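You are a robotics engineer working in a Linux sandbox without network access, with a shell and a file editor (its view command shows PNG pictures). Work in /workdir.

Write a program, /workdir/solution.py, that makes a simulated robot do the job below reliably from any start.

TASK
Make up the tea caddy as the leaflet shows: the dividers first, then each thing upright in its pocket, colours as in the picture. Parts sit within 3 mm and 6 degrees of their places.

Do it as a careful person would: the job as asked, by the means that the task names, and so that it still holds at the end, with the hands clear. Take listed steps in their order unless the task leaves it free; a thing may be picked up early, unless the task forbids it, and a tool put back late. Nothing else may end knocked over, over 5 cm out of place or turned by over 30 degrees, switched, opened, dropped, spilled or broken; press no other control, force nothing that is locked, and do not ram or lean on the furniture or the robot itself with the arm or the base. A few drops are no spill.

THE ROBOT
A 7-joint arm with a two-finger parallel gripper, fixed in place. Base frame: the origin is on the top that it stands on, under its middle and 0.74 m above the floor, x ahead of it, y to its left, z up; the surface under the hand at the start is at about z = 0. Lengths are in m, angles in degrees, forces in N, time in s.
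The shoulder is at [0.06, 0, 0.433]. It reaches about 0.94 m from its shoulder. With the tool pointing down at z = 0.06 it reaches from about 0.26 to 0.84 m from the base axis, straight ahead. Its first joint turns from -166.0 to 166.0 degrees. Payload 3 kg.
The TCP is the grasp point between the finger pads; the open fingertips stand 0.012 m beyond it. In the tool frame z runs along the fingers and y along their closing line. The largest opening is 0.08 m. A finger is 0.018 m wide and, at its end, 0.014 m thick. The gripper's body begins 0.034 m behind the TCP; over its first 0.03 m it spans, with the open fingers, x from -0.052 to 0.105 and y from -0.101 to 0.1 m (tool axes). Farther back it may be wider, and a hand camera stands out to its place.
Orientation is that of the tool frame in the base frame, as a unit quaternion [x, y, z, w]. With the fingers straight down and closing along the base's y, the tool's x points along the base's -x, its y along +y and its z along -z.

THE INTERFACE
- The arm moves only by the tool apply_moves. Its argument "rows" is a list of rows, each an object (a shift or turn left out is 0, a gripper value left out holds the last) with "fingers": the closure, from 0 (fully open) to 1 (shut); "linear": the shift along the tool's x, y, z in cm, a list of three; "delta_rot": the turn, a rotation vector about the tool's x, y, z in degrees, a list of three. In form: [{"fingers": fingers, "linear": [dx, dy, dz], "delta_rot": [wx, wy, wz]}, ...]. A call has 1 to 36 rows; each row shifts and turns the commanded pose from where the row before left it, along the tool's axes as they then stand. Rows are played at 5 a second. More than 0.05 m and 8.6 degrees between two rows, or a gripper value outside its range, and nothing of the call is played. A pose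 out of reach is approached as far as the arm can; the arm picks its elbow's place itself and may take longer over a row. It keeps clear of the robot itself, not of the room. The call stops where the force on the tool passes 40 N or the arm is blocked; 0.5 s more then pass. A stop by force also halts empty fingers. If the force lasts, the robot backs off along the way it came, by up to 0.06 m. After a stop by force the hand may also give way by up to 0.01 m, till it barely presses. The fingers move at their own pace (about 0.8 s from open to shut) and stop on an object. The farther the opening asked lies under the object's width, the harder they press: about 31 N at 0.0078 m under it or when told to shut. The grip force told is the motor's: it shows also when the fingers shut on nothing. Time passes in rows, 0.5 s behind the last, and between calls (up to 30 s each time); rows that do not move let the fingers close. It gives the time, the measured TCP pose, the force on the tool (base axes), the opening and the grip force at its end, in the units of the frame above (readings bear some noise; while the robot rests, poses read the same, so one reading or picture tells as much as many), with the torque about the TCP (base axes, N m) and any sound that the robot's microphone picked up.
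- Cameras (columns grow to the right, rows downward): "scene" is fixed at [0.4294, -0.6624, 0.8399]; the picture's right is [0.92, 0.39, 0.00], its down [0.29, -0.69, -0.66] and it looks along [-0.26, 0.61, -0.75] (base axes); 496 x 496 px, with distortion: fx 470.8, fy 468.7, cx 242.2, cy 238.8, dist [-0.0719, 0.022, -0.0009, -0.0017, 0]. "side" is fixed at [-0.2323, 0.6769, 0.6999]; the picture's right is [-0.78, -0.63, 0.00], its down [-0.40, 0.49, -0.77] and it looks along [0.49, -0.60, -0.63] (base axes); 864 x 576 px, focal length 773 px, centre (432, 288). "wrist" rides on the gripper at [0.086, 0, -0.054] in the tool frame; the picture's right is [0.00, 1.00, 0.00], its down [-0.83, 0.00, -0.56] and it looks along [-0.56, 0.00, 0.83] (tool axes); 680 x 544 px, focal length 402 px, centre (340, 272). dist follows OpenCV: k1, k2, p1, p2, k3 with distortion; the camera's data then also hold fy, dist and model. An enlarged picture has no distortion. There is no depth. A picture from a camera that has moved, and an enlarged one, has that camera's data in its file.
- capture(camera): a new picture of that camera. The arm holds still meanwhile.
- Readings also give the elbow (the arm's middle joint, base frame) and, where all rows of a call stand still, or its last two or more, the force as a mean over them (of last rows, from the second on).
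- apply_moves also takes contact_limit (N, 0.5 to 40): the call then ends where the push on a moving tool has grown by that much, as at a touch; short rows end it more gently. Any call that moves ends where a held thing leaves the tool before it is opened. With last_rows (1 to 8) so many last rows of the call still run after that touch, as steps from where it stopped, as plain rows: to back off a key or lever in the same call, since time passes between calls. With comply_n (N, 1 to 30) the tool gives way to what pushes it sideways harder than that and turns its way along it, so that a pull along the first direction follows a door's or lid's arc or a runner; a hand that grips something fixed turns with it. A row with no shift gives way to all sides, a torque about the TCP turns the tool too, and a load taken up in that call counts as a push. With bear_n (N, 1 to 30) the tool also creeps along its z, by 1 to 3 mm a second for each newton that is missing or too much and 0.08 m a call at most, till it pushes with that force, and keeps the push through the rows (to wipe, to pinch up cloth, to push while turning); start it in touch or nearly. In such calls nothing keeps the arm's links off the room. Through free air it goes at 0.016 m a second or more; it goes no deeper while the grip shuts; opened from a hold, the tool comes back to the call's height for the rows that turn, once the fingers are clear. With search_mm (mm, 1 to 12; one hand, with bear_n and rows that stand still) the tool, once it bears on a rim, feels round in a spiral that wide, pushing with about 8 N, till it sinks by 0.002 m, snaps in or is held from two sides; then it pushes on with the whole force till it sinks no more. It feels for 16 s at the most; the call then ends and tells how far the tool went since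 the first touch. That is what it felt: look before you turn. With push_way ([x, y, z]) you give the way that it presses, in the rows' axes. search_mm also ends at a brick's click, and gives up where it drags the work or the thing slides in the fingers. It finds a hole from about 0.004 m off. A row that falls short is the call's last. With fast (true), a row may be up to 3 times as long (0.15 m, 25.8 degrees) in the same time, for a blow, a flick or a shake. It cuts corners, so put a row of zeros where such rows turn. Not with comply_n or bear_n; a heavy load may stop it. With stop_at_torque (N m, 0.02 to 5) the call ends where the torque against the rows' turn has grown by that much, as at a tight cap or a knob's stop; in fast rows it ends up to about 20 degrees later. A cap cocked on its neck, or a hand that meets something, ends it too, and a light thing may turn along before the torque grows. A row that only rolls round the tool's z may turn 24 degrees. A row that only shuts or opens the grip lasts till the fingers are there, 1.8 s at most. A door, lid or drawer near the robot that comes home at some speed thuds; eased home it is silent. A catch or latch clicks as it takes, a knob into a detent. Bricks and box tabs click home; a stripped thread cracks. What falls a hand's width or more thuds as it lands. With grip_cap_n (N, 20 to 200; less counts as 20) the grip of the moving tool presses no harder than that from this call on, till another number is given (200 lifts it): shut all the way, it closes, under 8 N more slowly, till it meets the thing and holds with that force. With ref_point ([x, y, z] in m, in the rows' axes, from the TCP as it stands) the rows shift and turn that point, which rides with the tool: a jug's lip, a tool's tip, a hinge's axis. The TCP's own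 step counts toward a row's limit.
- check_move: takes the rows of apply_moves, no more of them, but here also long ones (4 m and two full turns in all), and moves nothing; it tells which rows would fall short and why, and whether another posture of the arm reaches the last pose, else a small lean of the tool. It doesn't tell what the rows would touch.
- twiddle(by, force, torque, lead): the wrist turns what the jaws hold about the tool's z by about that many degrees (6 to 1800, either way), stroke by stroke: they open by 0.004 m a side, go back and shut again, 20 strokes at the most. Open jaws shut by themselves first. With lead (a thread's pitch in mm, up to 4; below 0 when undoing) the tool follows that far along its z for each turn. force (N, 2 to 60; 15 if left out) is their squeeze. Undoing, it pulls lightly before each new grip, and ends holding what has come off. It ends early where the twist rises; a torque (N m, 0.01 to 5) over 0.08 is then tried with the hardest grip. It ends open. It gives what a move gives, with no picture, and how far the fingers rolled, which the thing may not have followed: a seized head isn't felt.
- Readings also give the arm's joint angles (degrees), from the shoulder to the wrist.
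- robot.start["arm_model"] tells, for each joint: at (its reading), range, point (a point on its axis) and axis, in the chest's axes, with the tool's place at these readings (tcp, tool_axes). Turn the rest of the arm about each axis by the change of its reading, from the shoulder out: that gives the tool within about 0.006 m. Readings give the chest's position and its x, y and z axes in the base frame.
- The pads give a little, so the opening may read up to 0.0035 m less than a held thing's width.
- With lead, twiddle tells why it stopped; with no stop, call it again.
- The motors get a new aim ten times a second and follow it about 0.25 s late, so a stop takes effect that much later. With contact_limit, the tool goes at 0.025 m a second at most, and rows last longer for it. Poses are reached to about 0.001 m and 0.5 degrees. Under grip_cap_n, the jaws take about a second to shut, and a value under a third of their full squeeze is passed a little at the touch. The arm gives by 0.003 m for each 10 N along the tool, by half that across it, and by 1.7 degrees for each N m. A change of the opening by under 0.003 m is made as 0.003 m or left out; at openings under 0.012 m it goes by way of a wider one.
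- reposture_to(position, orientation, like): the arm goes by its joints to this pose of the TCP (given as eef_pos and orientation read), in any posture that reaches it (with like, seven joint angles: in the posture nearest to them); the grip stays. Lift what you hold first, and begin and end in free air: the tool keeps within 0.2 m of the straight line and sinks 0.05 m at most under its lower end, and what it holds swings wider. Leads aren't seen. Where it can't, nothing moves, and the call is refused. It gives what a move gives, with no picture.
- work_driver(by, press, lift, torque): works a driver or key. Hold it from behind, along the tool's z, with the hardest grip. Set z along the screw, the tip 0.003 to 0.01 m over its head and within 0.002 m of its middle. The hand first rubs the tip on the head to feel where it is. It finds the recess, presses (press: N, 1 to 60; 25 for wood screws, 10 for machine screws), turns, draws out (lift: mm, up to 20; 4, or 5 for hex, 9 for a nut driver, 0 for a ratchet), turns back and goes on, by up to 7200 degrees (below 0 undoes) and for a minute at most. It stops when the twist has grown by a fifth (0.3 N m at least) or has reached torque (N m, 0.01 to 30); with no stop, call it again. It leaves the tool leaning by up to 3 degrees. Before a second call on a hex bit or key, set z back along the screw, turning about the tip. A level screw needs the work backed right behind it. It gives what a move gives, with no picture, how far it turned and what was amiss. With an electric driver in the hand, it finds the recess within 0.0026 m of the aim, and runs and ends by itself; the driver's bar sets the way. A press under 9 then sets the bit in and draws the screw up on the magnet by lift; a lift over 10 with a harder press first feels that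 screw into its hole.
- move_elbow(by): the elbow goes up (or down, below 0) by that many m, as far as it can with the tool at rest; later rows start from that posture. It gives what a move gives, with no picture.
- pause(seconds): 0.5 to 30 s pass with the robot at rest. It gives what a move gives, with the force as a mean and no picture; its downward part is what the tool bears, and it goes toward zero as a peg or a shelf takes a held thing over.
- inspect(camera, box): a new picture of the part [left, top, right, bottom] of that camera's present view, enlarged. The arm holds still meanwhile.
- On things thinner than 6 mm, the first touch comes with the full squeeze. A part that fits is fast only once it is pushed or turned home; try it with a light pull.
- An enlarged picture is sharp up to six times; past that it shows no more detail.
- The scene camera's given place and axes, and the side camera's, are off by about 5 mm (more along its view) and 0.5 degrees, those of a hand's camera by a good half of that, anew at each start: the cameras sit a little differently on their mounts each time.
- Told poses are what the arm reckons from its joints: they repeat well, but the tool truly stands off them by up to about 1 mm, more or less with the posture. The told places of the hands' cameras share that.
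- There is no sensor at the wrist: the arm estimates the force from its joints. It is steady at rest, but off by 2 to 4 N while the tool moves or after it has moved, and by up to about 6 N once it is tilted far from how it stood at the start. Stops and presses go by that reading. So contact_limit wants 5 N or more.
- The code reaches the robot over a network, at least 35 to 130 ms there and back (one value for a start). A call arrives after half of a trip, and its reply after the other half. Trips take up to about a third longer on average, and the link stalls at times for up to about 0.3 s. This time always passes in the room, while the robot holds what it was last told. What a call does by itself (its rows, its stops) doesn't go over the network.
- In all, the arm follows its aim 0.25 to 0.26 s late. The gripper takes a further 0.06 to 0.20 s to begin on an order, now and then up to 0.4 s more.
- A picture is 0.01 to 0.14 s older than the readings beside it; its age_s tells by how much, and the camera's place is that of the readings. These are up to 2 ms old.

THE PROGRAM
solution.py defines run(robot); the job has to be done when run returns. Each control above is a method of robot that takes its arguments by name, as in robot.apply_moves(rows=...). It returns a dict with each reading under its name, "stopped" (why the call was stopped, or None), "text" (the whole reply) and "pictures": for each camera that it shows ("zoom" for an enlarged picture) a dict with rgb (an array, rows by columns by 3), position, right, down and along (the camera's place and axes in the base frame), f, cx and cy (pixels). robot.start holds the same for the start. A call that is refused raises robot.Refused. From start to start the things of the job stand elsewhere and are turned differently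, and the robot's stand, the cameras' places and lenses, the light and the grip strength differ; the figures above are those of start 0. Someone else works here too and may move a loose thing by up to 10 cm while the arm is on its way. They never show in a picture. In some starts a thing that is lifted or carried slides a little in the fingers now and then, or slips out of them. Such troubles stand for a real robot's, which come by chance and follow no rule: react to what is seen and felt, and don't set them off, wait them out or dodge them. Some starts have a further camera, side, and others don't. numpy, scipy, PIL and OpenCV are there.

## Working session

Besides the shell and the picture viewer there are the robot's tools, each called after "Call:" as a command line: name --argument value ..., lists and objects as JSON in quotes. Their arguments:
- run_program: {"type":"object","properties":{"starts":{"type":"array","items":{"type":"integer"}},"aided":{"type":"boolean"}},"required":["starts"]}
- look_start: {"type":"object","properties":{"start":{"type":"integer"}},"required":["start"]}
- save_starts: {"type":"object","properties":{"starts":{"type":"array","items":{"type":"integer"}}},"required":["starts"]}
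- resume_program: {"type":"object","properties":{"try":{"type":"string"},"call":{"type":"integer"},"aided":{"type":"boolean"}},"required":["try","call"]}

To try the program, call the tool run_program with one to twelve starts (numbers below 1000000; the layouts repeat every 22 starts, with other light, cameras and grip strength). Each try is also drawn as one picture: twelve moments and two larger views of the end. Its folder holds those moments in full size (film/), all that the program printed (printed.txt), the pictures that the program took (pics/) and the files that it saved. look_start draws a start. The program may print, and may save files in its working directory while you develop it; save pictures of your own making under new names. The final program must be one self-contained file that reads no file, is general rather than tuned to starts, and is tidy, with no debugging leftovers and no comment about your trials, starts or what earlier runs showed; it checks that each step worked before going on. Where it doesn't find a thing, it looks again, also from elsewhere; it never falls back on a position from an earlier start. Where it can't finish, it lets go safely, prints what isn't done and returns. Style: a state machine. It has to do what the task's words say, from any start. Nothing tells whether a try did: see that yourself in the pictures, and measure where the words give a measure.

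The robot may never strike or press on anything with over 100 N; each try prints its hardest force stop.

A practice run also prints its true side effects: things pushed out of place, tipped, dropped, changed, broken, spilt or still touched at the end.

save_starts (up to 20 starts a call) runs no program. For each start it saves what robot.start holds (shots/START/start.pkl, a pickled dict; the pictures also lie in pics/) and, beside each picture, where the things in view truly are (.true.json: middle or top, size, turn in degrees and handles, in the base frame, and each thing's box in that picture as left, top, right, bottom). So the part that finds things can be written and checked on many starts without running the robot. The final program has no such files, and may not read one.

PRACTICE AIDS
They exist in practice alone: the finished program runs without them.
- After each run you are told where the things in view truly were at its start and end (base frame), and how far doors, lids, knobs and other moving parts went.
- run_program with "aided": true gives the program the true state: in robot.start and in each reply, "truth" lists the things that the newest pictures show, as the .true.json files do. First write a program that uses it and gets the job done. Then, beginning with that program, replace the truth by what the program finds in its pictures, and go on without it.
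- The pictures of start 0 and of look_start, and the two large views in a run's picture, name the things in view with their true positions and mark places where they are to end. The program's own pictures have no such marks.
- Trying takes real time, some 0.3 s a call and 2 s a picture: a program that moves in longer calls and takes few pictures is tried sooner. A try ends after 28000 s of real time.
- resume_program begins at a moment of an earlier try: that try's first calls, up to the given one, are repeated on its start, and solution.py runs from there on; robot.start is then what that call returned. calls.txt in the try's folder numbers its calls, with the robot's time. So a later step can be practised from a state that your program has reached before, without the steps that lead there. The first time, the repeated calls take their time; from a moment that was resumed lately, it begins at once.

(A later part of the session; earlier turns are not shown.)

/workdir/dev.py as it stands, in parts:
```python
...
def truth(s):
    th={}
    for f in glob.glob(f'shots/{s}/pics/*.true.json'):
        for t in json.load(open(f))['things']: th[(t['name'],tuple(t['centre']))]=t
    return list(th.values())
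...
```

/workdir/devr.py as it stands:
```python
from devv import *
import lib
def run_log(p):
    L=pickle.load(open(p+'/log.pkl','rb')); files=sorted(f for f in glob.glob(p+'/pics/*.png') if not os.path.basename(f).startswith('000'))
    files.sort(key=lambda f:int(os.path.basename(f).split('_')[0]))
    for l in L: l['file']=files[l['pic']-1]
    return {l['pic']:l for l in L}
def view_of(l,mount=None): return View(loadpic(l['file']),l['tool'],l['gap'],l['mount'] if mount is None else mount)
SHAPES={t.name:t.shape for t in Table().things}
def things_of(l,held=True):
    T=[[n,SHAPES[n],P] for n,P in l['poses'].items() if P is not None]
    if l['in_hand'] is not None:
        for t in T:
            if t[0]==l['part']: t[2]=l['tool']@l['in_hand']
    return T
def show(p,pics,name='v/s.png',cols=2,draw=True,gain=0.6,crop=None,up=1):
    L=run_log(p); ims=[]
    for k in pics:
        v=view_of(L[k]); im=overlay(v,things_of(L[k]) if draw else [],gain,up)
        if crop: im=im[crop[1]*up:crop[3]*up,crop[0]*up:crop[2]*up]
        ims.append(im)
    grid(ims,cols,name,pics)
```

View /workdir/v/s.png

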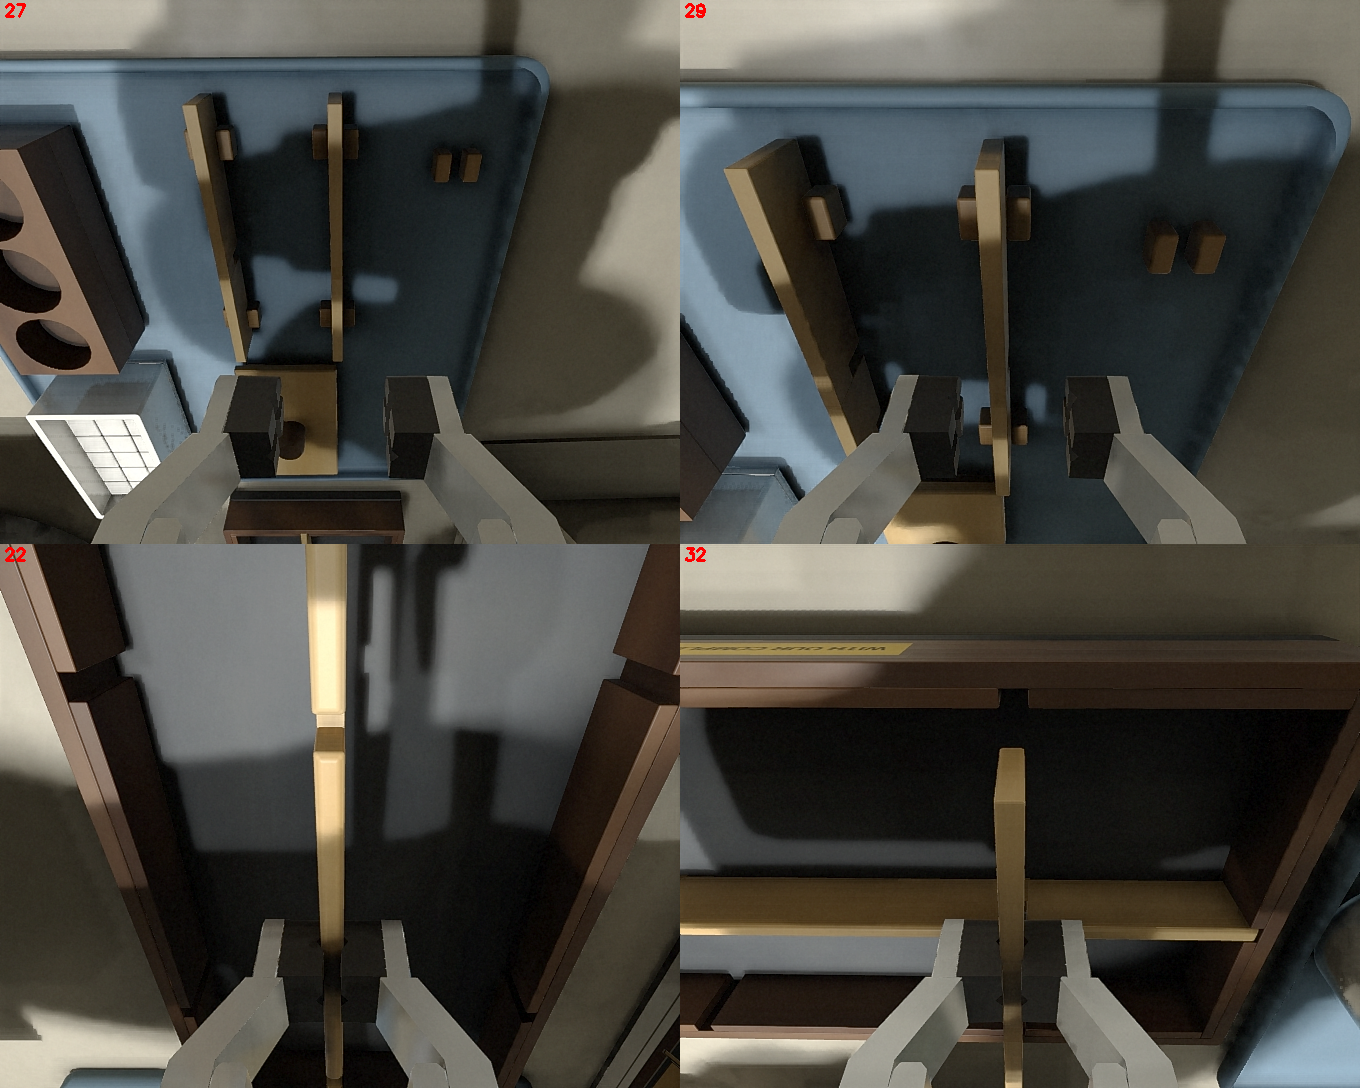

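```bash
cd /workdir; cat exp/common.py; cat exp/e6.py; cat runs/014_start3/printed.txt | head -90; tail -5 runs/014_start3/calls.txt; cat runs/013_start8/calls.txt | sed -n 40,60p
```

```text
import pickle
def camera_pose(c,yaw,lean=CAMERA_LEAN):
    T=pointing_down((0,0,0),yaw,lean); return shifted(T,np.array(c)-T[:3,:3]@CAMERA_AT)
class Exp:
    def __init__(s,robot): s.robot=robot; s.r=robot.start; s.log=[]; s.tr={t['name']:t for t in robot.start.get('truth',[])}
    def cur(s): return frame(s.r['eef_pos'],Rotation.from_quat(s.r['orientation']).as_matrix())
    def line(s,T,step=0.04,fingers=None,**k):
        A=s.cur(); w=Rotation.from_matrix(A[:3,:3].T@T[:3,:3]).as_rotvec(); d,a=distance(A,T); n=int(max(d/step,a/8))+1
        rows=[{'linear':((A[:3,:3]@Rotation.from_rotvec(w*i/n).as_matrix()).T@(T[:3,3]-A[:3,3])/n*100).tolist(),'delta_rot':np.degrees(w/n).tolist()} for i in range(n)]
        if fingers is not None: rows[0]['fingers']=fingers
        s.r=s.robot.apply_moves(rows=rows,**k)
        if s.r['stopped']: print('stopped',s.r['stopped'])
    def grip(s,f,**k):
        s.r=s.robot.apply_moves(rows=[{'fingers':f}],**k); print('grip',f,s.r['finger_gap'],s.r['grasp_force'],s.r['stopped'])
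    def rep(s,T,more=[]):
        q,c=good_postures([T]+more,[]); q0=np.array(s.r['joint angles'])
        for i in np.argsort(c+np.linalg.norm(q-q0,axis=1))[:6]:
            try:
                s.r=s.robot.reposture_to(position=T[:3,3].tolist(),orientation=Rotation.from_matrix(T[:3,:3]).as_quat().tolist(),like=q[i].tolist()); return True
            except s.robot.Refused as e: print('refused',np.round(q[i]),e)
        print('no posture',T[:3,3]); return False
    def shot(s,tag,box=None):
        r=s.robot.capture(camera='wrist') if box is None else s.robot.inspect(camera='wrist',box=box)
        p=r['pictures']['wrist' if box is None else 'zoom']; s.log.append((tag,{k:v for k,v in s.r.items() if k not in('pictures','truth')},p,r.get('truth')))
    def zoom(s,tag,P,w):
        T=s.cur(); c=moved(T,CAMERA_AT); ax=T[:3,:3]@np.array([[0,1,0],[-0.827,0,-0.562],[-0.562,0,0.827]]).T
        d=(np.array(P)-c)@ax; u,v=340+402.3*d[0]/d[2],272+402.3*d[1]/d[2]; h=w/2/d[2]*402.3
        s.shot(tag,[max(0,u-h),max(0,v-h*0.8),min(680,u+h),min(544,v+h*0.8)])
    def up(s): T=s.cur(); s.line(shifted(T,[0,0,0.42-T[2,3]]))
    def save(s): pickle.dump(s.log,open('log.pkl','wb'))

import pickle
np.set_printoptions(precision=2, suppress=True, linewidth=200)
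U = np.array([1000] * 3 + [57.3] * 3)
def run(robot):
    job = Job(robot); job.survey(); arm, T = job.arm, job.table; P = {p.name: p for p in T.parts}
    def rows(r, **k):
        rep = robot.apply_moves(rows=r, **k); arm.read(rep); return rep
    def take(p, yaws=None):
        p.bad_grips = [g for g in GRIPS[p.shape] if g.cost > 0 or (yaws and round(abs(g.tool[0, 0])) not in yaws)]
        job.transfer = job.plan(p, p.pose); print(p.name, job.approach()); g = job.transfer.grip
        arm.go(p.pose @ g.tool, 4 * MM, TOUCH); return g
    for name, ask in (('red carton', 47.2), ('yellow carton', 46.3), ('blue carton', 45), ('green carton', 43)):
        g = take(P[name]); down = arm.pose
        r = rows([{'fingers': 1 - ask / 80}, {}]); print(name, ask, r['finger_gap'], r['grasp_force'], r['text'][:300] if ask > 47 else '')
        arm.rise_to(0.13); r = rows([{}]); print('  up', r['finger_gap'], r['grasp_force'], r['wrist_force'], [t['centre'] for t in robot.capture(camera='wrist')['truth'] if 'carton' in t['name']])
        arm.go(down, 0.01, TOUCH); arm.set_gap(0.064); arm.rise_to(0.16); arm.look()
    # hysteresis
    lid = P['lid']; g = take(lid); arm.set_gap(0); arm.rise_to(0.13)
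    st = T.site(lid, T.caddy.pose @ flat(0, 0, 0.04)).station(T.caddy.pose @ flat(0, 0, 0.04) @ GRIPS[LONG_DIVIDER][0].tool, 0.02)
    arm.swing(st, T.tall()); arm.go(shifted(arm.pose, -0.03 * Z)); print('joints', arm.joints)
    base = arm.look().tool; cmd = np.zeros(6)
    def step(label, d, hop=0.4, dither=0):
        nonlocal cmd
        d = np.array(d, float); cmd += d
        r = [{'linear': [d[0] / 10, d[1] / 10, -hop], 'delta_rot': [d[3], d[4], d[5] + dither]}, {'linear': [0, 0, hop], 'delta_rot': [0, 0, -dither]}]
        rep = rows(r); j = arm.joints.copy(); now = arm.look().tool; e = inverse(base) @ now
        print(label, 'cmd', cmd[[0, 1, 5]], 'err', np.r_[e[:3, 3], Rotation.from_matrix(e[:3, :3]).as_rotvec()] * U - cmd, j)
    for d in [0, .2, .2, .2, .2, .2, -.2, -.2, -.2, -.2, -.2, -.2, .2, .2]: step('yaw', [0, 0, 0, 0, 0, d])
    for d in [.2, .2, .2, -.2, -.2, -.2]: step('dith+', [0, 0, 0, 0, 0, d], dither=2)
    for d in [.2, .2, -.2, -.2]: step('dith-', [0, 0, 0, 0, 0, d], dither=-2)
    for d in [.3, .3, .3, -.3, -.3, -.3]: step('x', [d, 0, 0, 0, 0, 0])
    for d in [.3, .3, .3, -.3, -.3, -.3]: step('y', [0, d, 0, 0, 0, 0])
    # the lid's underside
    arm.rise_to(0.15); out = []
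    sc = robot.start['pictures']['scene']; cam = np.array(sc['position'])
    for k, (tip, spin) in enumerate(((0, 0), (90, 0))):
        at = np.array([0.40, -0.33, 0.47]); z = unit(cam - at); z = unit(np.cross(z, X)) * np.sign(np.cross(z, X)[2] * -1) if tip else unit(z * (1, 1, 0.0))
        for roll in (0, 90, 180, 270):
            x = unit(np.cross(np.cross(z, X), z)); R = np.column_stack([x, np.cross(z, x), z]) @ turn(2, roll); pose = frame(at, R)
            q, c = good_postures([pose], T.tall())
            if len(c) and arm.swing(Station(pose, pose, q, c), T.tall()):
                d = at + 0.02 * z - cam; u = sc['f'] * (d @ sc['right']) / (d @ sc['along']) + sc['cx']; v = sc['f'] * (d @ sc['down']) / (d @ sc['along']) + sc['cy']
                r = robot.inspect(camera='scene', box=[u - 75, v - 75, u + 75, v + 75]); out.append((arm.pose, r['pictures']['zoom'])); print('shown', tip, roll)
                if len(out) > 2 * k + 1: break
    pickle.dump(out, open('lid.pkl', 'wb'))
red carton State.GRASP
red carton 47.2 0.0479 2.8 t: 49.3
eef_pos: [0.3702, -0.3378, 0.0599]
orientation: [0.708, 0.706, -0.003, -0.003]
wrist_force: [0.6, 0.1, 1.2]
mean force: [0.78, 0.31, 1.33]
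moment: [-0.01, -0.06, 0.1]
finger_gap: 0.0479
grasp_force: 2.8
joint angles: [78.6, -51.2, -137.5, 130.9, -79.5, 32.8, 96.2]
elbow: [0.0582, -0.2901, 0.
  up 0.0479 3.0 [1.0, 0.6, 1.0] [[0.37, -0.401, 0.036], [0.37, -0.337, 0.106], [0.37, -0.209, 0.036], [0.37, -0.273, 0.036]]
yellow carton State.GRASP
yellow carton 46.3 0.0475 5.2 
  up 0.0475 5.6 [0.9, -0.2, 1.5] [[0.37, -0.401, 0.036], [0.37, -0.337, 0.036], [0.37, -0.209, 0.105], [0.37, -0.273, 0.036]]
blue carton State.GRASP
blue carton 45 0.0472 12.0 
  up 0.0472 11.8 [2.2, -0.5, 1.0] [[0.37, -0.401, 0.036], [0.37, -0.337, 0.036], [0.371, -0.209, 0.036], [0.37, -0.273, 0.105]]
green carton State.GRASP
green carton 43 0.0469 23.1 
  up 0.0469 22.6 [1.8, -0.2, 0.5] [[0.369, -0.401, 0.105], [0.37, -0.337, 0.036], [0.371, -0.209, 0.036], [0.371, -0.273, 0.036]]
lid State.GRASP
joints [  -6.9   27.2   -5.7  150.4 -136.    -3.8   34.6]
yaw cmd [0. 0. 0.] err [ 0.31 -0.25 -0.38 -0.01  0.01 -0.03] [  -6.7   27.1   -6.   150.3 -135.8   -4.    34.4]
yaw cmd [0.  0.  0.2] err [-0.29 -0.03 -0.48 -0.01  0.01 -0.23] [  -6.7   27.    -6.   150.5 -135.7   -4.    34.3]
yaw cmd [0.  0.  0.4] err [ 0.33 -0.23  0.03  0.02  0.02  0.07] [  -7.1   27.1   -5.7  150.5 -135.4   -3.8   34.4]
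yaw cmd [0.  0.  0.6] err [ 0.72 -0.62 -0.17  0.02  0.02 -0.14] [  -7.1   27.1   -5.8  150.5 -135.3   -3.8   34.1]
yaw cmd [0.  0.  0.8] err [ 0.23 -0.32 -0.27  0.01  0.02 -0.33] [  -7.1   27.    -5.8  150.6 -135.1   -3.8   34. ]
yaw cmd [0. 0. 1.] err [ 0.22 -0.38 -0.1   0.02 -0.   -0.03] [  -7.3   27.1   -5.7  150.6 -134.8   -3.7   34.1]
yaw cmd [0.  0.  0.8] err [ 0.51 -0.68 -0.51  0.02 -0.01  0.17] [  -7.2   27.    -5.9  150.6 -134.6   -3.8   33.8]
yaw cmd [0.  0.  0.6] err [ 0.11 -0.31 -0.1   0.02 -0.   -0.14] [  -7.3   27.    -5.7  150.6 -134.7   -3.7   33.5]
yaw cmd [0.  0.  0.4] err [ 0.21 -0.52  0.01  0.02  0.01  0.07] [  -7.3   27.    -5.8  150.6 -134.6   -3.7   33.3]
yaw cmd [0.  0.  0.2] err [ 0.66 -0.67 -0.25  0.01 -0.03 -0.23] [  -7.3   27.    -5.8  150.6 -134.7   -3.8   32.9]
yaw cmd [0. 0. 0.] err [-0.01 -0.25 -0.11  0.02 -0.01 -0.04] [  -7.3   27.    -5.7  150.7 -134.5   -3.7   32.8]
yaw cmd [ 0.   0.  -0.2] err [ 0.4   0.23 -0.2   0.02 -0.    0.16] [  -7.7   27.    -5.6  150.8 -134.6   -3.6   32.6]
yaw cmd [0. 0. 0.] err [ 0.29  0.01 -0.21  0.03 -0.01 -0.02] [  -7.7   27.    -5.5  150.8 -134.4   -3.6   32.5]
yaw cmd [0.  0.  0.2] err [ 0.1  -0.08 -0.1   0.01 -0.   -0.22] [  -7.6   27.    -5.6  150.8 -134.2   -3.6   32.3]
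dith+ cmd [0.  0.  0.4] err [ 0.2  -0.27  0.08  0.03 -0.01 -0.04] [  -7.8   27.    -5.5  150.8 -133.9   -3.5   32.3]
dith+ cmd [0.  0.  0.6] err [ 0.55  0.23 -0.16  0.1   0.02  0.18] [  -8.3   26.8   -5.2  151.  -133.8   -3.3   32.3]
dith+ cmd [0.  0.  0.8] err [ 0.31  0.01  0.08  0.11 -0.02 -0.15] [  -7.    27.2   -5.3  149.9 -138.9   -4.    38.7]
dith+ cmd [0.  0.  0.6] err [ 0.41 -0.22 -0.19  0.12  0.01 -0.26] [  -6.4   27.2   -5.8  149.9 -138.7   -4.1   38.2]
dith+ cmd [0.  0.  0.4] err [ 0.62 -0.1   0.02  0.11  0.02 -0.21] [  -6.5   27.2   -5.8  149.9 -138.6   -4.1   37.9]
dith+ cmd [0.  0.  0.2] err [ 0.53 -0.11 -0.26  0.12  0.03 -0.  ] [  -6.4   27.1   -5.8  150.1 -138.3   -4.    37.7]
dith- cmd [0.  0.  0.4] err [ 0.36 -0.    0.19  0.13  0.06 -0.28] [  -6.6   27.2   -5.7  150.  -138.2   -3.9   37.4]
dith- cmd [0.  0.  0.6] err [0.79 0.22 0.11 0.18 0.07 0.  ] [  -6.8   27.1   -5.6  150.1 -137.8   -3.8   37.4]
dith- cmd [0.  0.  0.4] err [ 0.62 -0.29  0.24 -0.09  0.23 -0.22] [  -5.6   27.3   -6.6  150.  -137.4   -4.2   36.9]
dith- cmd [0.  0.  0.2] err [ 0.51 -0.19  0.14 -0.12  0.23 -0.14] [  -5.5   27.3   -6.7  150.  -137.3   -4.2   36.6]
x cmd [0.3 0.  0.2] err [ 0.21 -0.38  0.13 -0.11  0.22 -0.14] [  -5.6   27.3   -6.7  150.  -137.2   -4.2   36.5]
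x cmd [0.6 0.  0.2] err [ 0.21 -0.49  0.04 -0.12  0.23 -0.14] [  -5.5   27.3   -6.8  150.  -137.    -4.3   36.2]
x cmd [0.9 0.  0.2] err [ 0.01 -0.27 -0.66 -0.12  0.23 -0.15] [  -5.4   27.1   -6.9  150.1 -136.9   -4.3   36.1]
x cmd [0.6 0.  0.2] err [ 0.31 -0.39 -0.36 -0.12  0.23 -0.14] [  -5.6   27.2   -6.8  150.1 -136.7   -4.3   35.9]
x cmd [0.3 0.  0.2] err [ 0.32 -0.38 -0.35 -0.12  0.24 -0.14] [  -5.6   27.2   -6.8  150.1 -136.6   -4.3   35.8]
x cmd [-0.   0.   0.2] err [ 0.42 -0.28 -0.25 -0.12  0.24 -0.14] [  -5.5   27.2   -6.8  150.1 -136.4   -4.2   35.6]
y cmd [-0.   0.3  0.2] err [ 0.41 -0.87 -0.36 -0.12  0.23 -0.15] [  -5.5   27.2   -6.8  150.1 -136.3   -4.2   35.5]
y cmd [-0.   0.6  0.2] err [ 0.93 -0.19 -0.54 -0.11  0.24 -0.14] [  -5.9   27.1   -6.6  150.3 -136.4   -4.1   35.3]
y cmd [-0.   0.9  0.2] err [ 0.23 -0.   -0.25 -0.11  0.23 -0.13] [  -5.9   27.    -6.6  150.4 -136.1   -4.    35.2]
y cmd [-0.   0.6  0.2] err [ 0.62 -0.1   0.05 -0.12  0.23 -0.13] [  -6.    27.1   -6.6  150.4 -136.    -4.    35. ]
y cmd [-0.   0.3  0.2] err [ 0.32  0.18  0.34 -0.1   0.22 -0.13] [  -6.    27.1   -6.5  150.4 -135.9   -4.    34.9]
y cmd [-0.  -0.   0.2] err [ 0.11  0.18  0.22 -0.1   0.22 -0.12] [  -5.9   27.1   -6.6  150.4 -135.7   -4.1   34.7]
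Traceback (most recent call last):
  File "solution.py", line 1762, in run
    r = robot.inspect(camera='scene', box=[u - 75, v - 75, u + 75, v + 75]); out.append((arm.pose, r['pictures']['zoom'])); print('shown', tip, roll)
Refused: -41.50695585334171 is not a number from 0 to 496
174 204.4 s reposture_to
175 207.8 s reposture_to
176 209.8 s reposture_to
177 211.4 s reposture_to
178 212.7 s apply_moves
40 66.5 s reposture_to
41 67.7 s apply_moves
42 67.7 s capture
43 71.5 s reposture_to
44 74.8 s reposture_to
45 75.9 s apply_moves
46 76.0 s capture
47 78.5 s reposture_to
48 80.4 s apply_moves
49 80.5 s capture
50 82.4 s reposture_to
51 83.6 s apply_moves
52 83.6 s capture
53 85.9 s reposture_to
54 87.1 s apply_moves
55 87.1 s capture
56 89.7 s reposture_to
57 90.8 s apply_moves
58 90.9 s capture
59 93.8 s reposture_to
60 95.7 s apply_moves
```

```bash
cd /workdir; python3 - <<EOF
from devr import *
L=run_log('runs/013_start8')
print([(k,l['part'],l['in_hand'] is not None) for k,l in L.items() if k in range(55,70) or k in range(250,266)])
show('runs/013_start8',[58,61,65,68],draw=False,gain=0.8)
show('runs/013_start8',[253,256,262,265],draw=False,gain=0.8,name='v/s2.png')
EOF
```

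```text
[(55, 'right divider', True), (56, 'right divider', False), (57, 'pod block', False), (58, 'pod block', False), (59, 'pod block', True), (60, 'pod block', True), (61, 'pod block', True), (62, 'pod block', True), (63, 'pod block', False), (64, 'purple pod', False), (65, 'purple pod', False), (66, 'purple pod', True), (67, 'purple pod', True), (68, 'purple pod', True), (69, 'purple pod', True), (250, 'green carton', False), (251, 'green carton', False), (252, 'sugar pot', False), (253, 'sugar pot', False), (254, 'sugar pot', True), (255, 'sugar pot', True), (256, 'sugar pot', True), (257, 'sugar pot', True), (258, 'sugar pot', True), (259, 'sugar pot', True), (260, 'sugar pot', False), (261, 'lid', False), (262, 'lid', False), (263, 'lid', True), (264, 'lid', True), (265, 'lid', True)]
```

View /workdir/v/s.png

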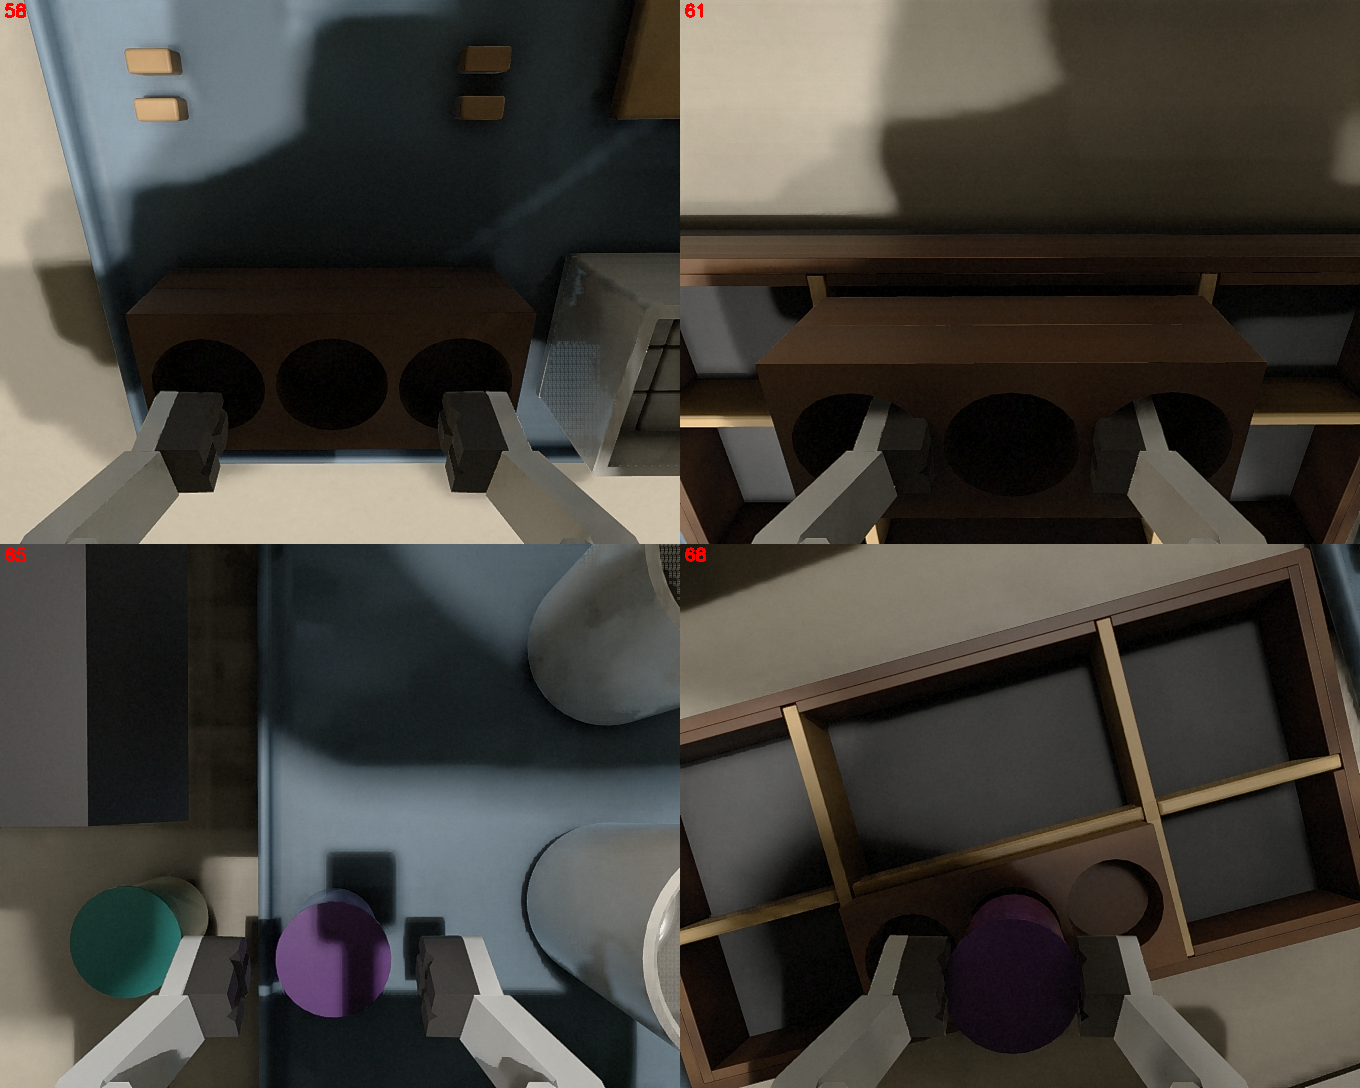

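View /workdir/v/s2.png

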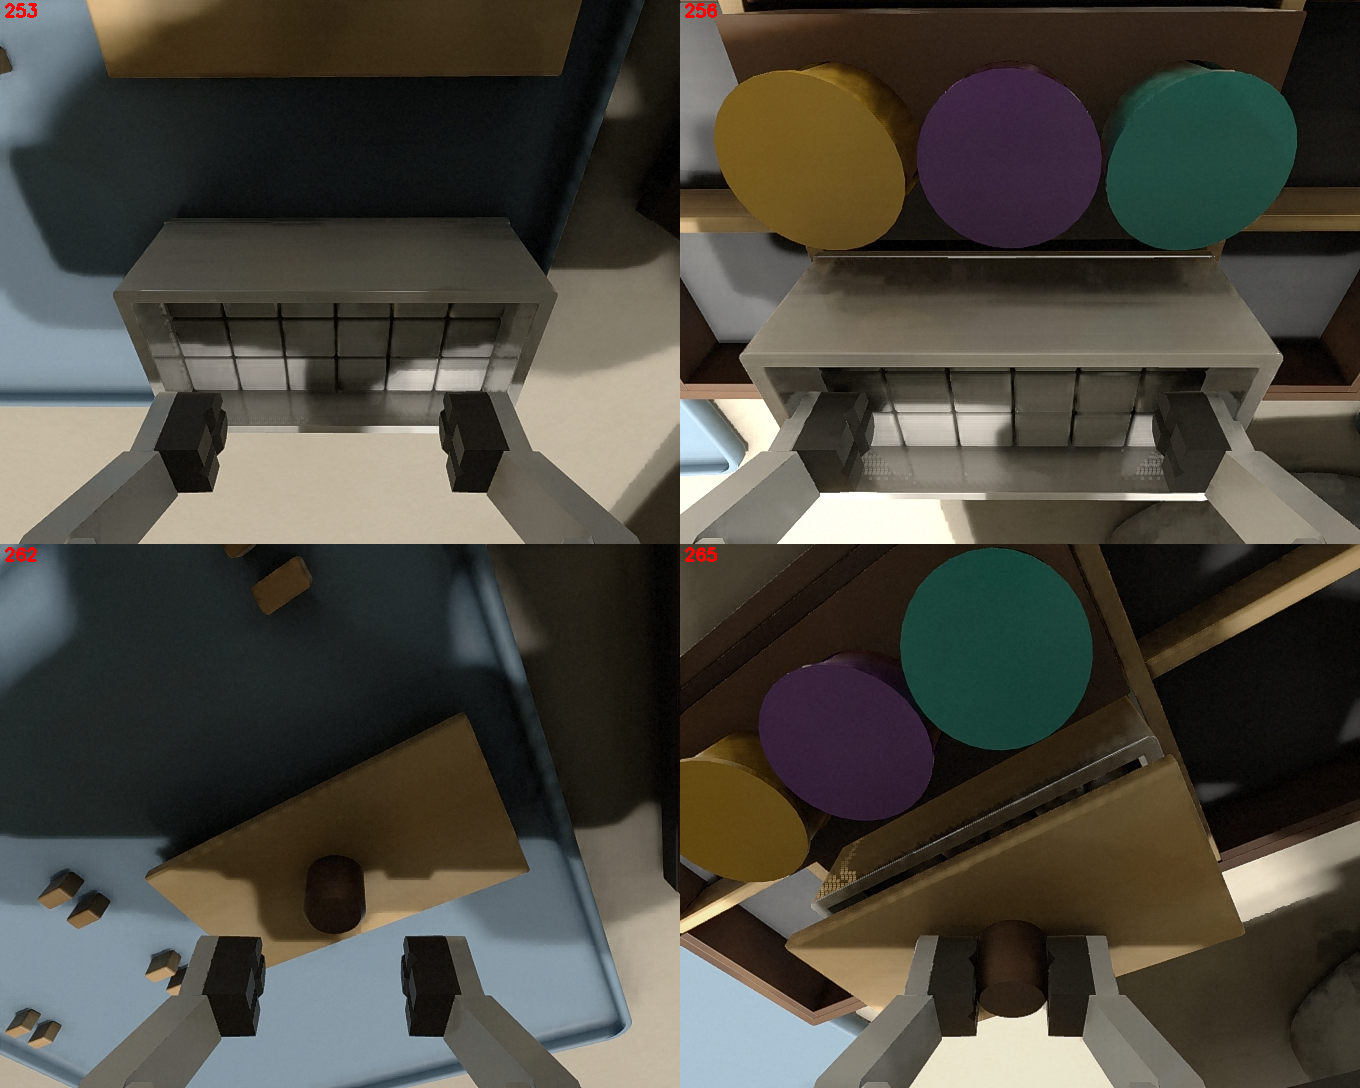

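```bash
cd /workdir; mkdir -p old; cp -r src old/src_v1; cat dims.py; cat tdet.py; python3 - <<EOF
from dev import *
for t in truth(0): print({k:v for k,v in t.items() if k not in('box',)})
EOF
```

```text
from devv import *
import lib,sys
def caddy(p):
    s=Shape((268,137,32),360).outline(p['L'],p['W'],p['top']).outline(p['Lf'],p['Wf'],p['foot'],8); s.walls((268,137),(250,119),9,32); half=p['sw']/2; a2,b2=p['Li']/2,p['Wi']/2; SX,SY=p['sx'],p['sy']
    for side in (-1,1):
        for z,step in ((32,4.01),(p['floor'],8)):
            for a,b in ((-a2,-SX-half),(-SX+half,SX-half),(SX+half,a2)): s.line((a,side*b2,z),(b,side*b2,z),step)
            for a,b in ((-b2,SY-half),(SY+half,b2)): s.line((side*a2,a,z),(side*a2,b,z),step)
        for c in (-half,half):
            s.line((side*125,SY+c,32),(side*129,SY+c,32),1)
            for x in (-SX+c,SX+c): s.line((x,side*59.5,32),(x,side*63.5,32),1)
    return s
def div(p,top):
    length=p['L']; notches=(-p['nx'],p['nx']) if top else (p['nx'],); h=p['T']/2
    s=Shape((length,5,22),180); cut,plain=(p['H'],p['foot']) if top else (p['foot'],p['H'])
    stops=[-length/2]+[x+d for x in notches for d in (-p['nw']/2,p['nw']/2)]+[length/2]
    s.outline(length,p['T'],plain,4.01)
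    for i,(a,b) in enumerate(zip(stops,stops[1:])):
        z=p['nz'] if i%2 else cut; s.bulk((a,-2.4,plain),(b,2.4,z))
        for y in (-h,h): s.line((a,y,z),(b,y,z),4.01)
    for x in stops:
        s.line((x,-h,cut),(x,h,cut),1.3)
        for y in (-h,h): s.line((x,y,cut),(x,y,plain if abs(x)==length/2 else p['nz']),2.1)
    return s
def block(p):
    s=Shape((109,48,34),180).box(p['L'],p['W'],p['foot'],p['H'],4.01).bulk((-54,-23.5,0),(54,23.5,33.5))
    for x in (-1,0,1): s.ring(p['d'],p['H'],x*p['pitch'])
    return s
def pod(p): return Shape((34,34,32.5),0).ring(p['d'],p['H']).ring(p['df'],p['foot']).barrel(p['d1'],0,17).barrel(p['d2'],14,31).barrel(33,31,32)
def pot(p): return Shape((108,58,40),180).box(p['L'],p['W'],p['foot'],p['H'],4.01).outline(p['Li'],p['Wi'],p['Hi'],4.01).walls((107,57),(101,51),27,39.3)
def lid(p): return Shape((108,58,28),180).outline(p['L'],p['W'],p['H'],4.01).bulk((-53,-28,0),(53,28,8)).ring(p['d'],p['Hk']).barrel(p['dk'],10,26.5)
def cup(p): return Shape((56,56,62),0).ring(p['d'],p['H']).ring(p['di'],p['Hi']).ring(p['df'],p['foot']).barrel(p['db'],0,60)
def carton(p): return Shape((31,48,64),180).box(p['L'],p['W'],p['foot'],p['H'],4.01).bulk((-15,-23.5,0),(15,23.5,63.4))
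M={'tea caddy':(caddy,dict(L=268,W=137,top=31.7,Lf=268,Wf=137,foot=0.3,Li=250,Wi=119,floor=9.5,sx=58.5,sy=7,sw=6.4)),
'long divider':(lambda p:div(p,True),dict(L=257,T=5,H=22,foot=0,nx=58.5,nw=6,nz=11)),
'short divider':(lambda p:div(p,False),dict(L=126,T=5,H=22,foot=0,nx=7,nw=6,nz=11)),
'pod block':(block,dict(L=109,W=48,H=34,foot=0,d=31.5,pitch=35)),
'coffee':(pod,dict(d=34,H=32.5,df=30,foot=0.5,d1=30.5,d2=30.5)),
'sugar pot':(pot,dict(L=108,W=58,H=39.7,foot=0,Li=101,Wi=51,Hi=40)),
'sugar pot lid':(lid,dict(L=108,W=58,H=10,d=15,Hk=28,dk=18)),
'tea cup':(cup,dict(d=56,H=61,di=50,Hi=62,df=55,foot=1,db=56)),
'carton':(carton,dict(L=31,W=48,H=64,foot=0))}
def key(n): return 'coffee' if 'coffee' in n else 'carton' if 'carton' in n else n
def collect():
    D=[]
    for p in sorted(glob.glob('runs/011_*')):
        L,T=load_run(p); m,_=pickle.load(open(p+'/cal.pkl','rb')); D.append(([l for l in L if l[0]!='survey'],T,m))
    L=pickle.load(open('runs/006_start3/log.pkl','rb'))+pickle.load(open('runs/007_start3/log.pkl','rb')); T=true_things(truth(3))
    m,_,_=calib(L,T,'cam',3); D.append((L[3:],T,m))
    return D
if __name__=='__main__':
    D=collect()
    for name,(make,p) in M.items():
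        p=dict(p); keys=list(p)
        for it in range(3):
            s=make(p); ds=[make({**p,k:p[k]+1e-3}) for k in keys]; nk=len(keys); N=np.eye(nk)/2**2; b=np.zeros(nk); n=0
            for L,T,m in D:
                for l in L:
                    v=mkview(l,'cam',m); eye=v.camera[:3,3]
                    for i,(nm,_,P) in enumerate(T):
                        if key(nm)!=name: continue
                        o=others_of(T,i); pr=doubt(1.5,0.8,0.15,0.7); g=fit(v,s,P,pr,o)
                        if g.support<0.45 or g.length<0.08: continue
                        t=Trace(v,s,g.pose,o,0.003)
                        if np.median(t.scale)<1400: continue
                        pts=edges_of(s,g.pose,eye)[0]; idx=np.array([np.argmin(((pts-q)**2).sum(1)) for q in t.points])
                        A=np.stack([((edges_of(d,g.pose,eye)[0]-pts)[idx]*t.slope).sum(1)/1e-3 for d in ds],1)
                        pl,w=t.peaks(); ue=np.hypot(0.7,0.0003*t.scale); ww=w*np.exp(-.5*(pl/(1.5*ue[:,None]))**2); bi=ww.argmax(1); r=np.arange(t.count); wt=ww[r,bi]/ue**2
                        J=np.hstack([A,t.lever(g.pose[:3,3])]); H=(J.T*wt)@J; h=(J.T*wt)@pl[r,bi]; K=np.linalg.inv(pr); H[nk:,nk:]+=K; h[nk:]+=K@nudge_between(g.pose,P)
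                        Hi=np.linalg.inv(H[nk:,nk:]); N+=H[:nk,:nk]-H[:nk,nk:]@Hi@H[nk:,:nk]; b+=h[:nk]-H[:nk,nk:]@Hi@h[nk:]; n+=1
            d=np.linalg.solve(N,b)
            for k,x in zip(keys,d): p[k]+=x
        print(name,n,' '.join('%s=%.2f(%.2f)'%(k,p[k],sd) for k,sd in zip(keys,np.sqrt(np.diag(np.linalg.inv(N))))))
from devv import *
import time,sys
K=[('tea caddy',CADDY,BROWN),('leaflet',LEAFLET,ANY),('tub',TUB,TEAL),('pod block',BLOCK,BROWN),('sugar pot',POT,WHITE),('sugar pot lid',LID,BAMBOO),('long divider',LONG_DIVIDER,BAMBOO),('short divider',SHORT_DIVIDER,BAMBOO),('short divider',SHORT_DIVIDER,BAMBOO),
('tea cup',CUP,WHITE),('tea cup',CUP,WHITE),('breakfast tea carton',CARTON,RED),('camomile tea carton',CARTON,YELLOW),('mint tea carton',CARTON,GREEN),('jasmine tea carton',CARTON,BLUE),('gold coffee pod',POD,GOLD),('purple coffee pod',POD,PURPLE),('teal coffee pod',POD,TEAL)]
for p in sorted(glob.glob(sys.argv[1] if len(sys.argv)>1 else 'runs/011_*')):
    L,T=load_run(p); m,_=pickle.load(open(p+'/cal.pkl','rb')); views=[mkview(l,'cam') for l in L[:4]]; found=[]; t0=time.time(); out=[]
    for n,s,c in K:
        oth=others_of(found,-1)
        def allowed(xy):
            r=np.hypot(*xy.T); return (r<0.9)&(r>0.15)&(least_gap(oth+[STAND],np.c_[xy,np.full(len(xy),0.008)])>0.004)
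        F=detect(views,s,c,oth,allowed,5 if s is CADDY else 2)
        if s is CADDY:
            for v in views: v.mount=m
        if not F: out.append(n+' MISSING'); continue
        cr,g=F[0]; P=g[0].pose; found.append([n,s,P])
        err=lambda P: min([distance(P,t[2])[0] for t in T if t[0]==n],default=distance(P,found[-1][2])[0]); e=err(P)
        fal=max([c for c,g in F if err(g[0].pose)>0.015],default=-1)
        out.append('%s %.1f'%(n[:5],cr)+('/%.1f'%fal if fal>0 else '')+(' BAD %.0f'%(e*1000) if e>(0.012 if s is CADDY else 0.005) else '')+(' (%.3f %.3f %.3f %.0f)'%(*P[:3,3],yaw_of(P)) if n in('leaflet','tub') else ''))
    print(p[-2:],'%.0fs'%(time.time()-t0),'; '.join(out))
{'name': 'tea caddy', 'centre': [0.282, 0.048, 0.016], 'size': [0.268, 0.137, 0.032], 'yaw': -87.0, 'tilt': 0, 'foot_top_z': [0.0, 0.032]}
{'name': 'long divider', 'centre': [0.39, 0.355, 0.015], 'size': [0.257, 0.005, 0.022], 'yaw': -90.0, 'tilt': 0, 'foot_top_z': [0.004, 0.026]}
{'name': 'sugar pot lid', 'centre': [0.31, 0.285, 0.018], 'size': [0.108, 0.058, 0.028], 'yaw': -90.0, 'tilt': 0, 'foot_top_z': [0.004, 0.032]}
{'name': 'short divider', 'centre': [0.34, 0.42, 0.015], 'size': [0.126, 0.005, 0.022], 'yaw': -90.0, 'tilt': 0, 'foot_top_z': [0.004, 0.026]}
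{'name': 'short divider', 'centre': [0.29, 0.42, 0.015], 'size': [0.126, 0.005, 0.022], 'yaw': -90.0, 'tilt': 0, 'foot_top_z': [0.004, 0.026]}
{'name': 'purple coffee pod', 'centre': [0.375, -0.364, 0.02], 'size': [0.034, 0.034, 0.032], 'yaw': 89.0, 'tilt': 0, 'foot_top_z': [0.004, 0.037]}
{'name': 'gold coffee pod', 'centre': [0.102, -0.414, 0.016], 'size': [0.034, 0.034, 0.032], 'yaw': -68.0, 'tilt': 0, 'foot_top_z': [0.0, 0.033]}
{'name': 'teal coffee pod', 'centre': [0.134, -0.297, 0.016], 'size': [0.034, 0.034, 0.032], 'yaw': -96.0, 'tilt': 0, 'foot_top_z': [0.0, 0.033]}
{'name': 'sugar pot', 'centre': [0.21, 0.285, 0.024], 'size': [0.108, 0.058, 0.04], 'yaw': -90.0, 'tilt': 0, 'foot_top_z': [0.004, 0.044]}
{'name': 'pod block', 'centre': [0.21, 0.417, 0.021], 'size': [0.109, 0.048, 0.034], 'yaw': -90.0, 'tilt': 0, 'foot_top_z': [0.004, 0.038]}
{'name': 'tea cup', 'centre': [0.269, -0.15, 0.035], 'size': [0.057, 0.056, 0.062], 'yaw': -18.0, 'tilt': 0, 'foot_top_z': [0.004, 0.066]}
{'name': 'tea cup', 'centre': [0.273, -0.26, 0.035], 'size': [0.057, 0.056, 0.062], 'yaw': -90.0, 'tilt': 0, 'foot_top_z': [0.004, 0.066]}
{'name': 'mint tea carton', 'centre': [0.276, -0.336, 0.036], 'size': [0.031, 0.048, 0.064], 'yaw': 84.0, 'tilt': 0, 'foot_top_z': [0.004, 0.068]}
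{'name': 'breakfast tea carton', 'centre': [0.188, -0.327, 0.036], 'size': [0.031, 0.048, 0.064], 'yaw': -164.0, 'tilt': 0, 'foot_top_z': [0.004, 0.068]}
{'name': 'camomile tea carton', 'centre': [0.37, -0.159, 0.036], 'size': [0.031, 0.048, 0.064], 'yaw': -90.0, 'tilt': 0, 'foot_top_z': [0.004, 0.068]}
{'name': 'jasmine tea carton', 'centre': [0.37, -0.223, 0.036], 'size': [0.031, 0.048, 0.064], 'yaw': -90.0, 'tilt': 0, 'foot_top_z': [0.004, 0.068]}
```

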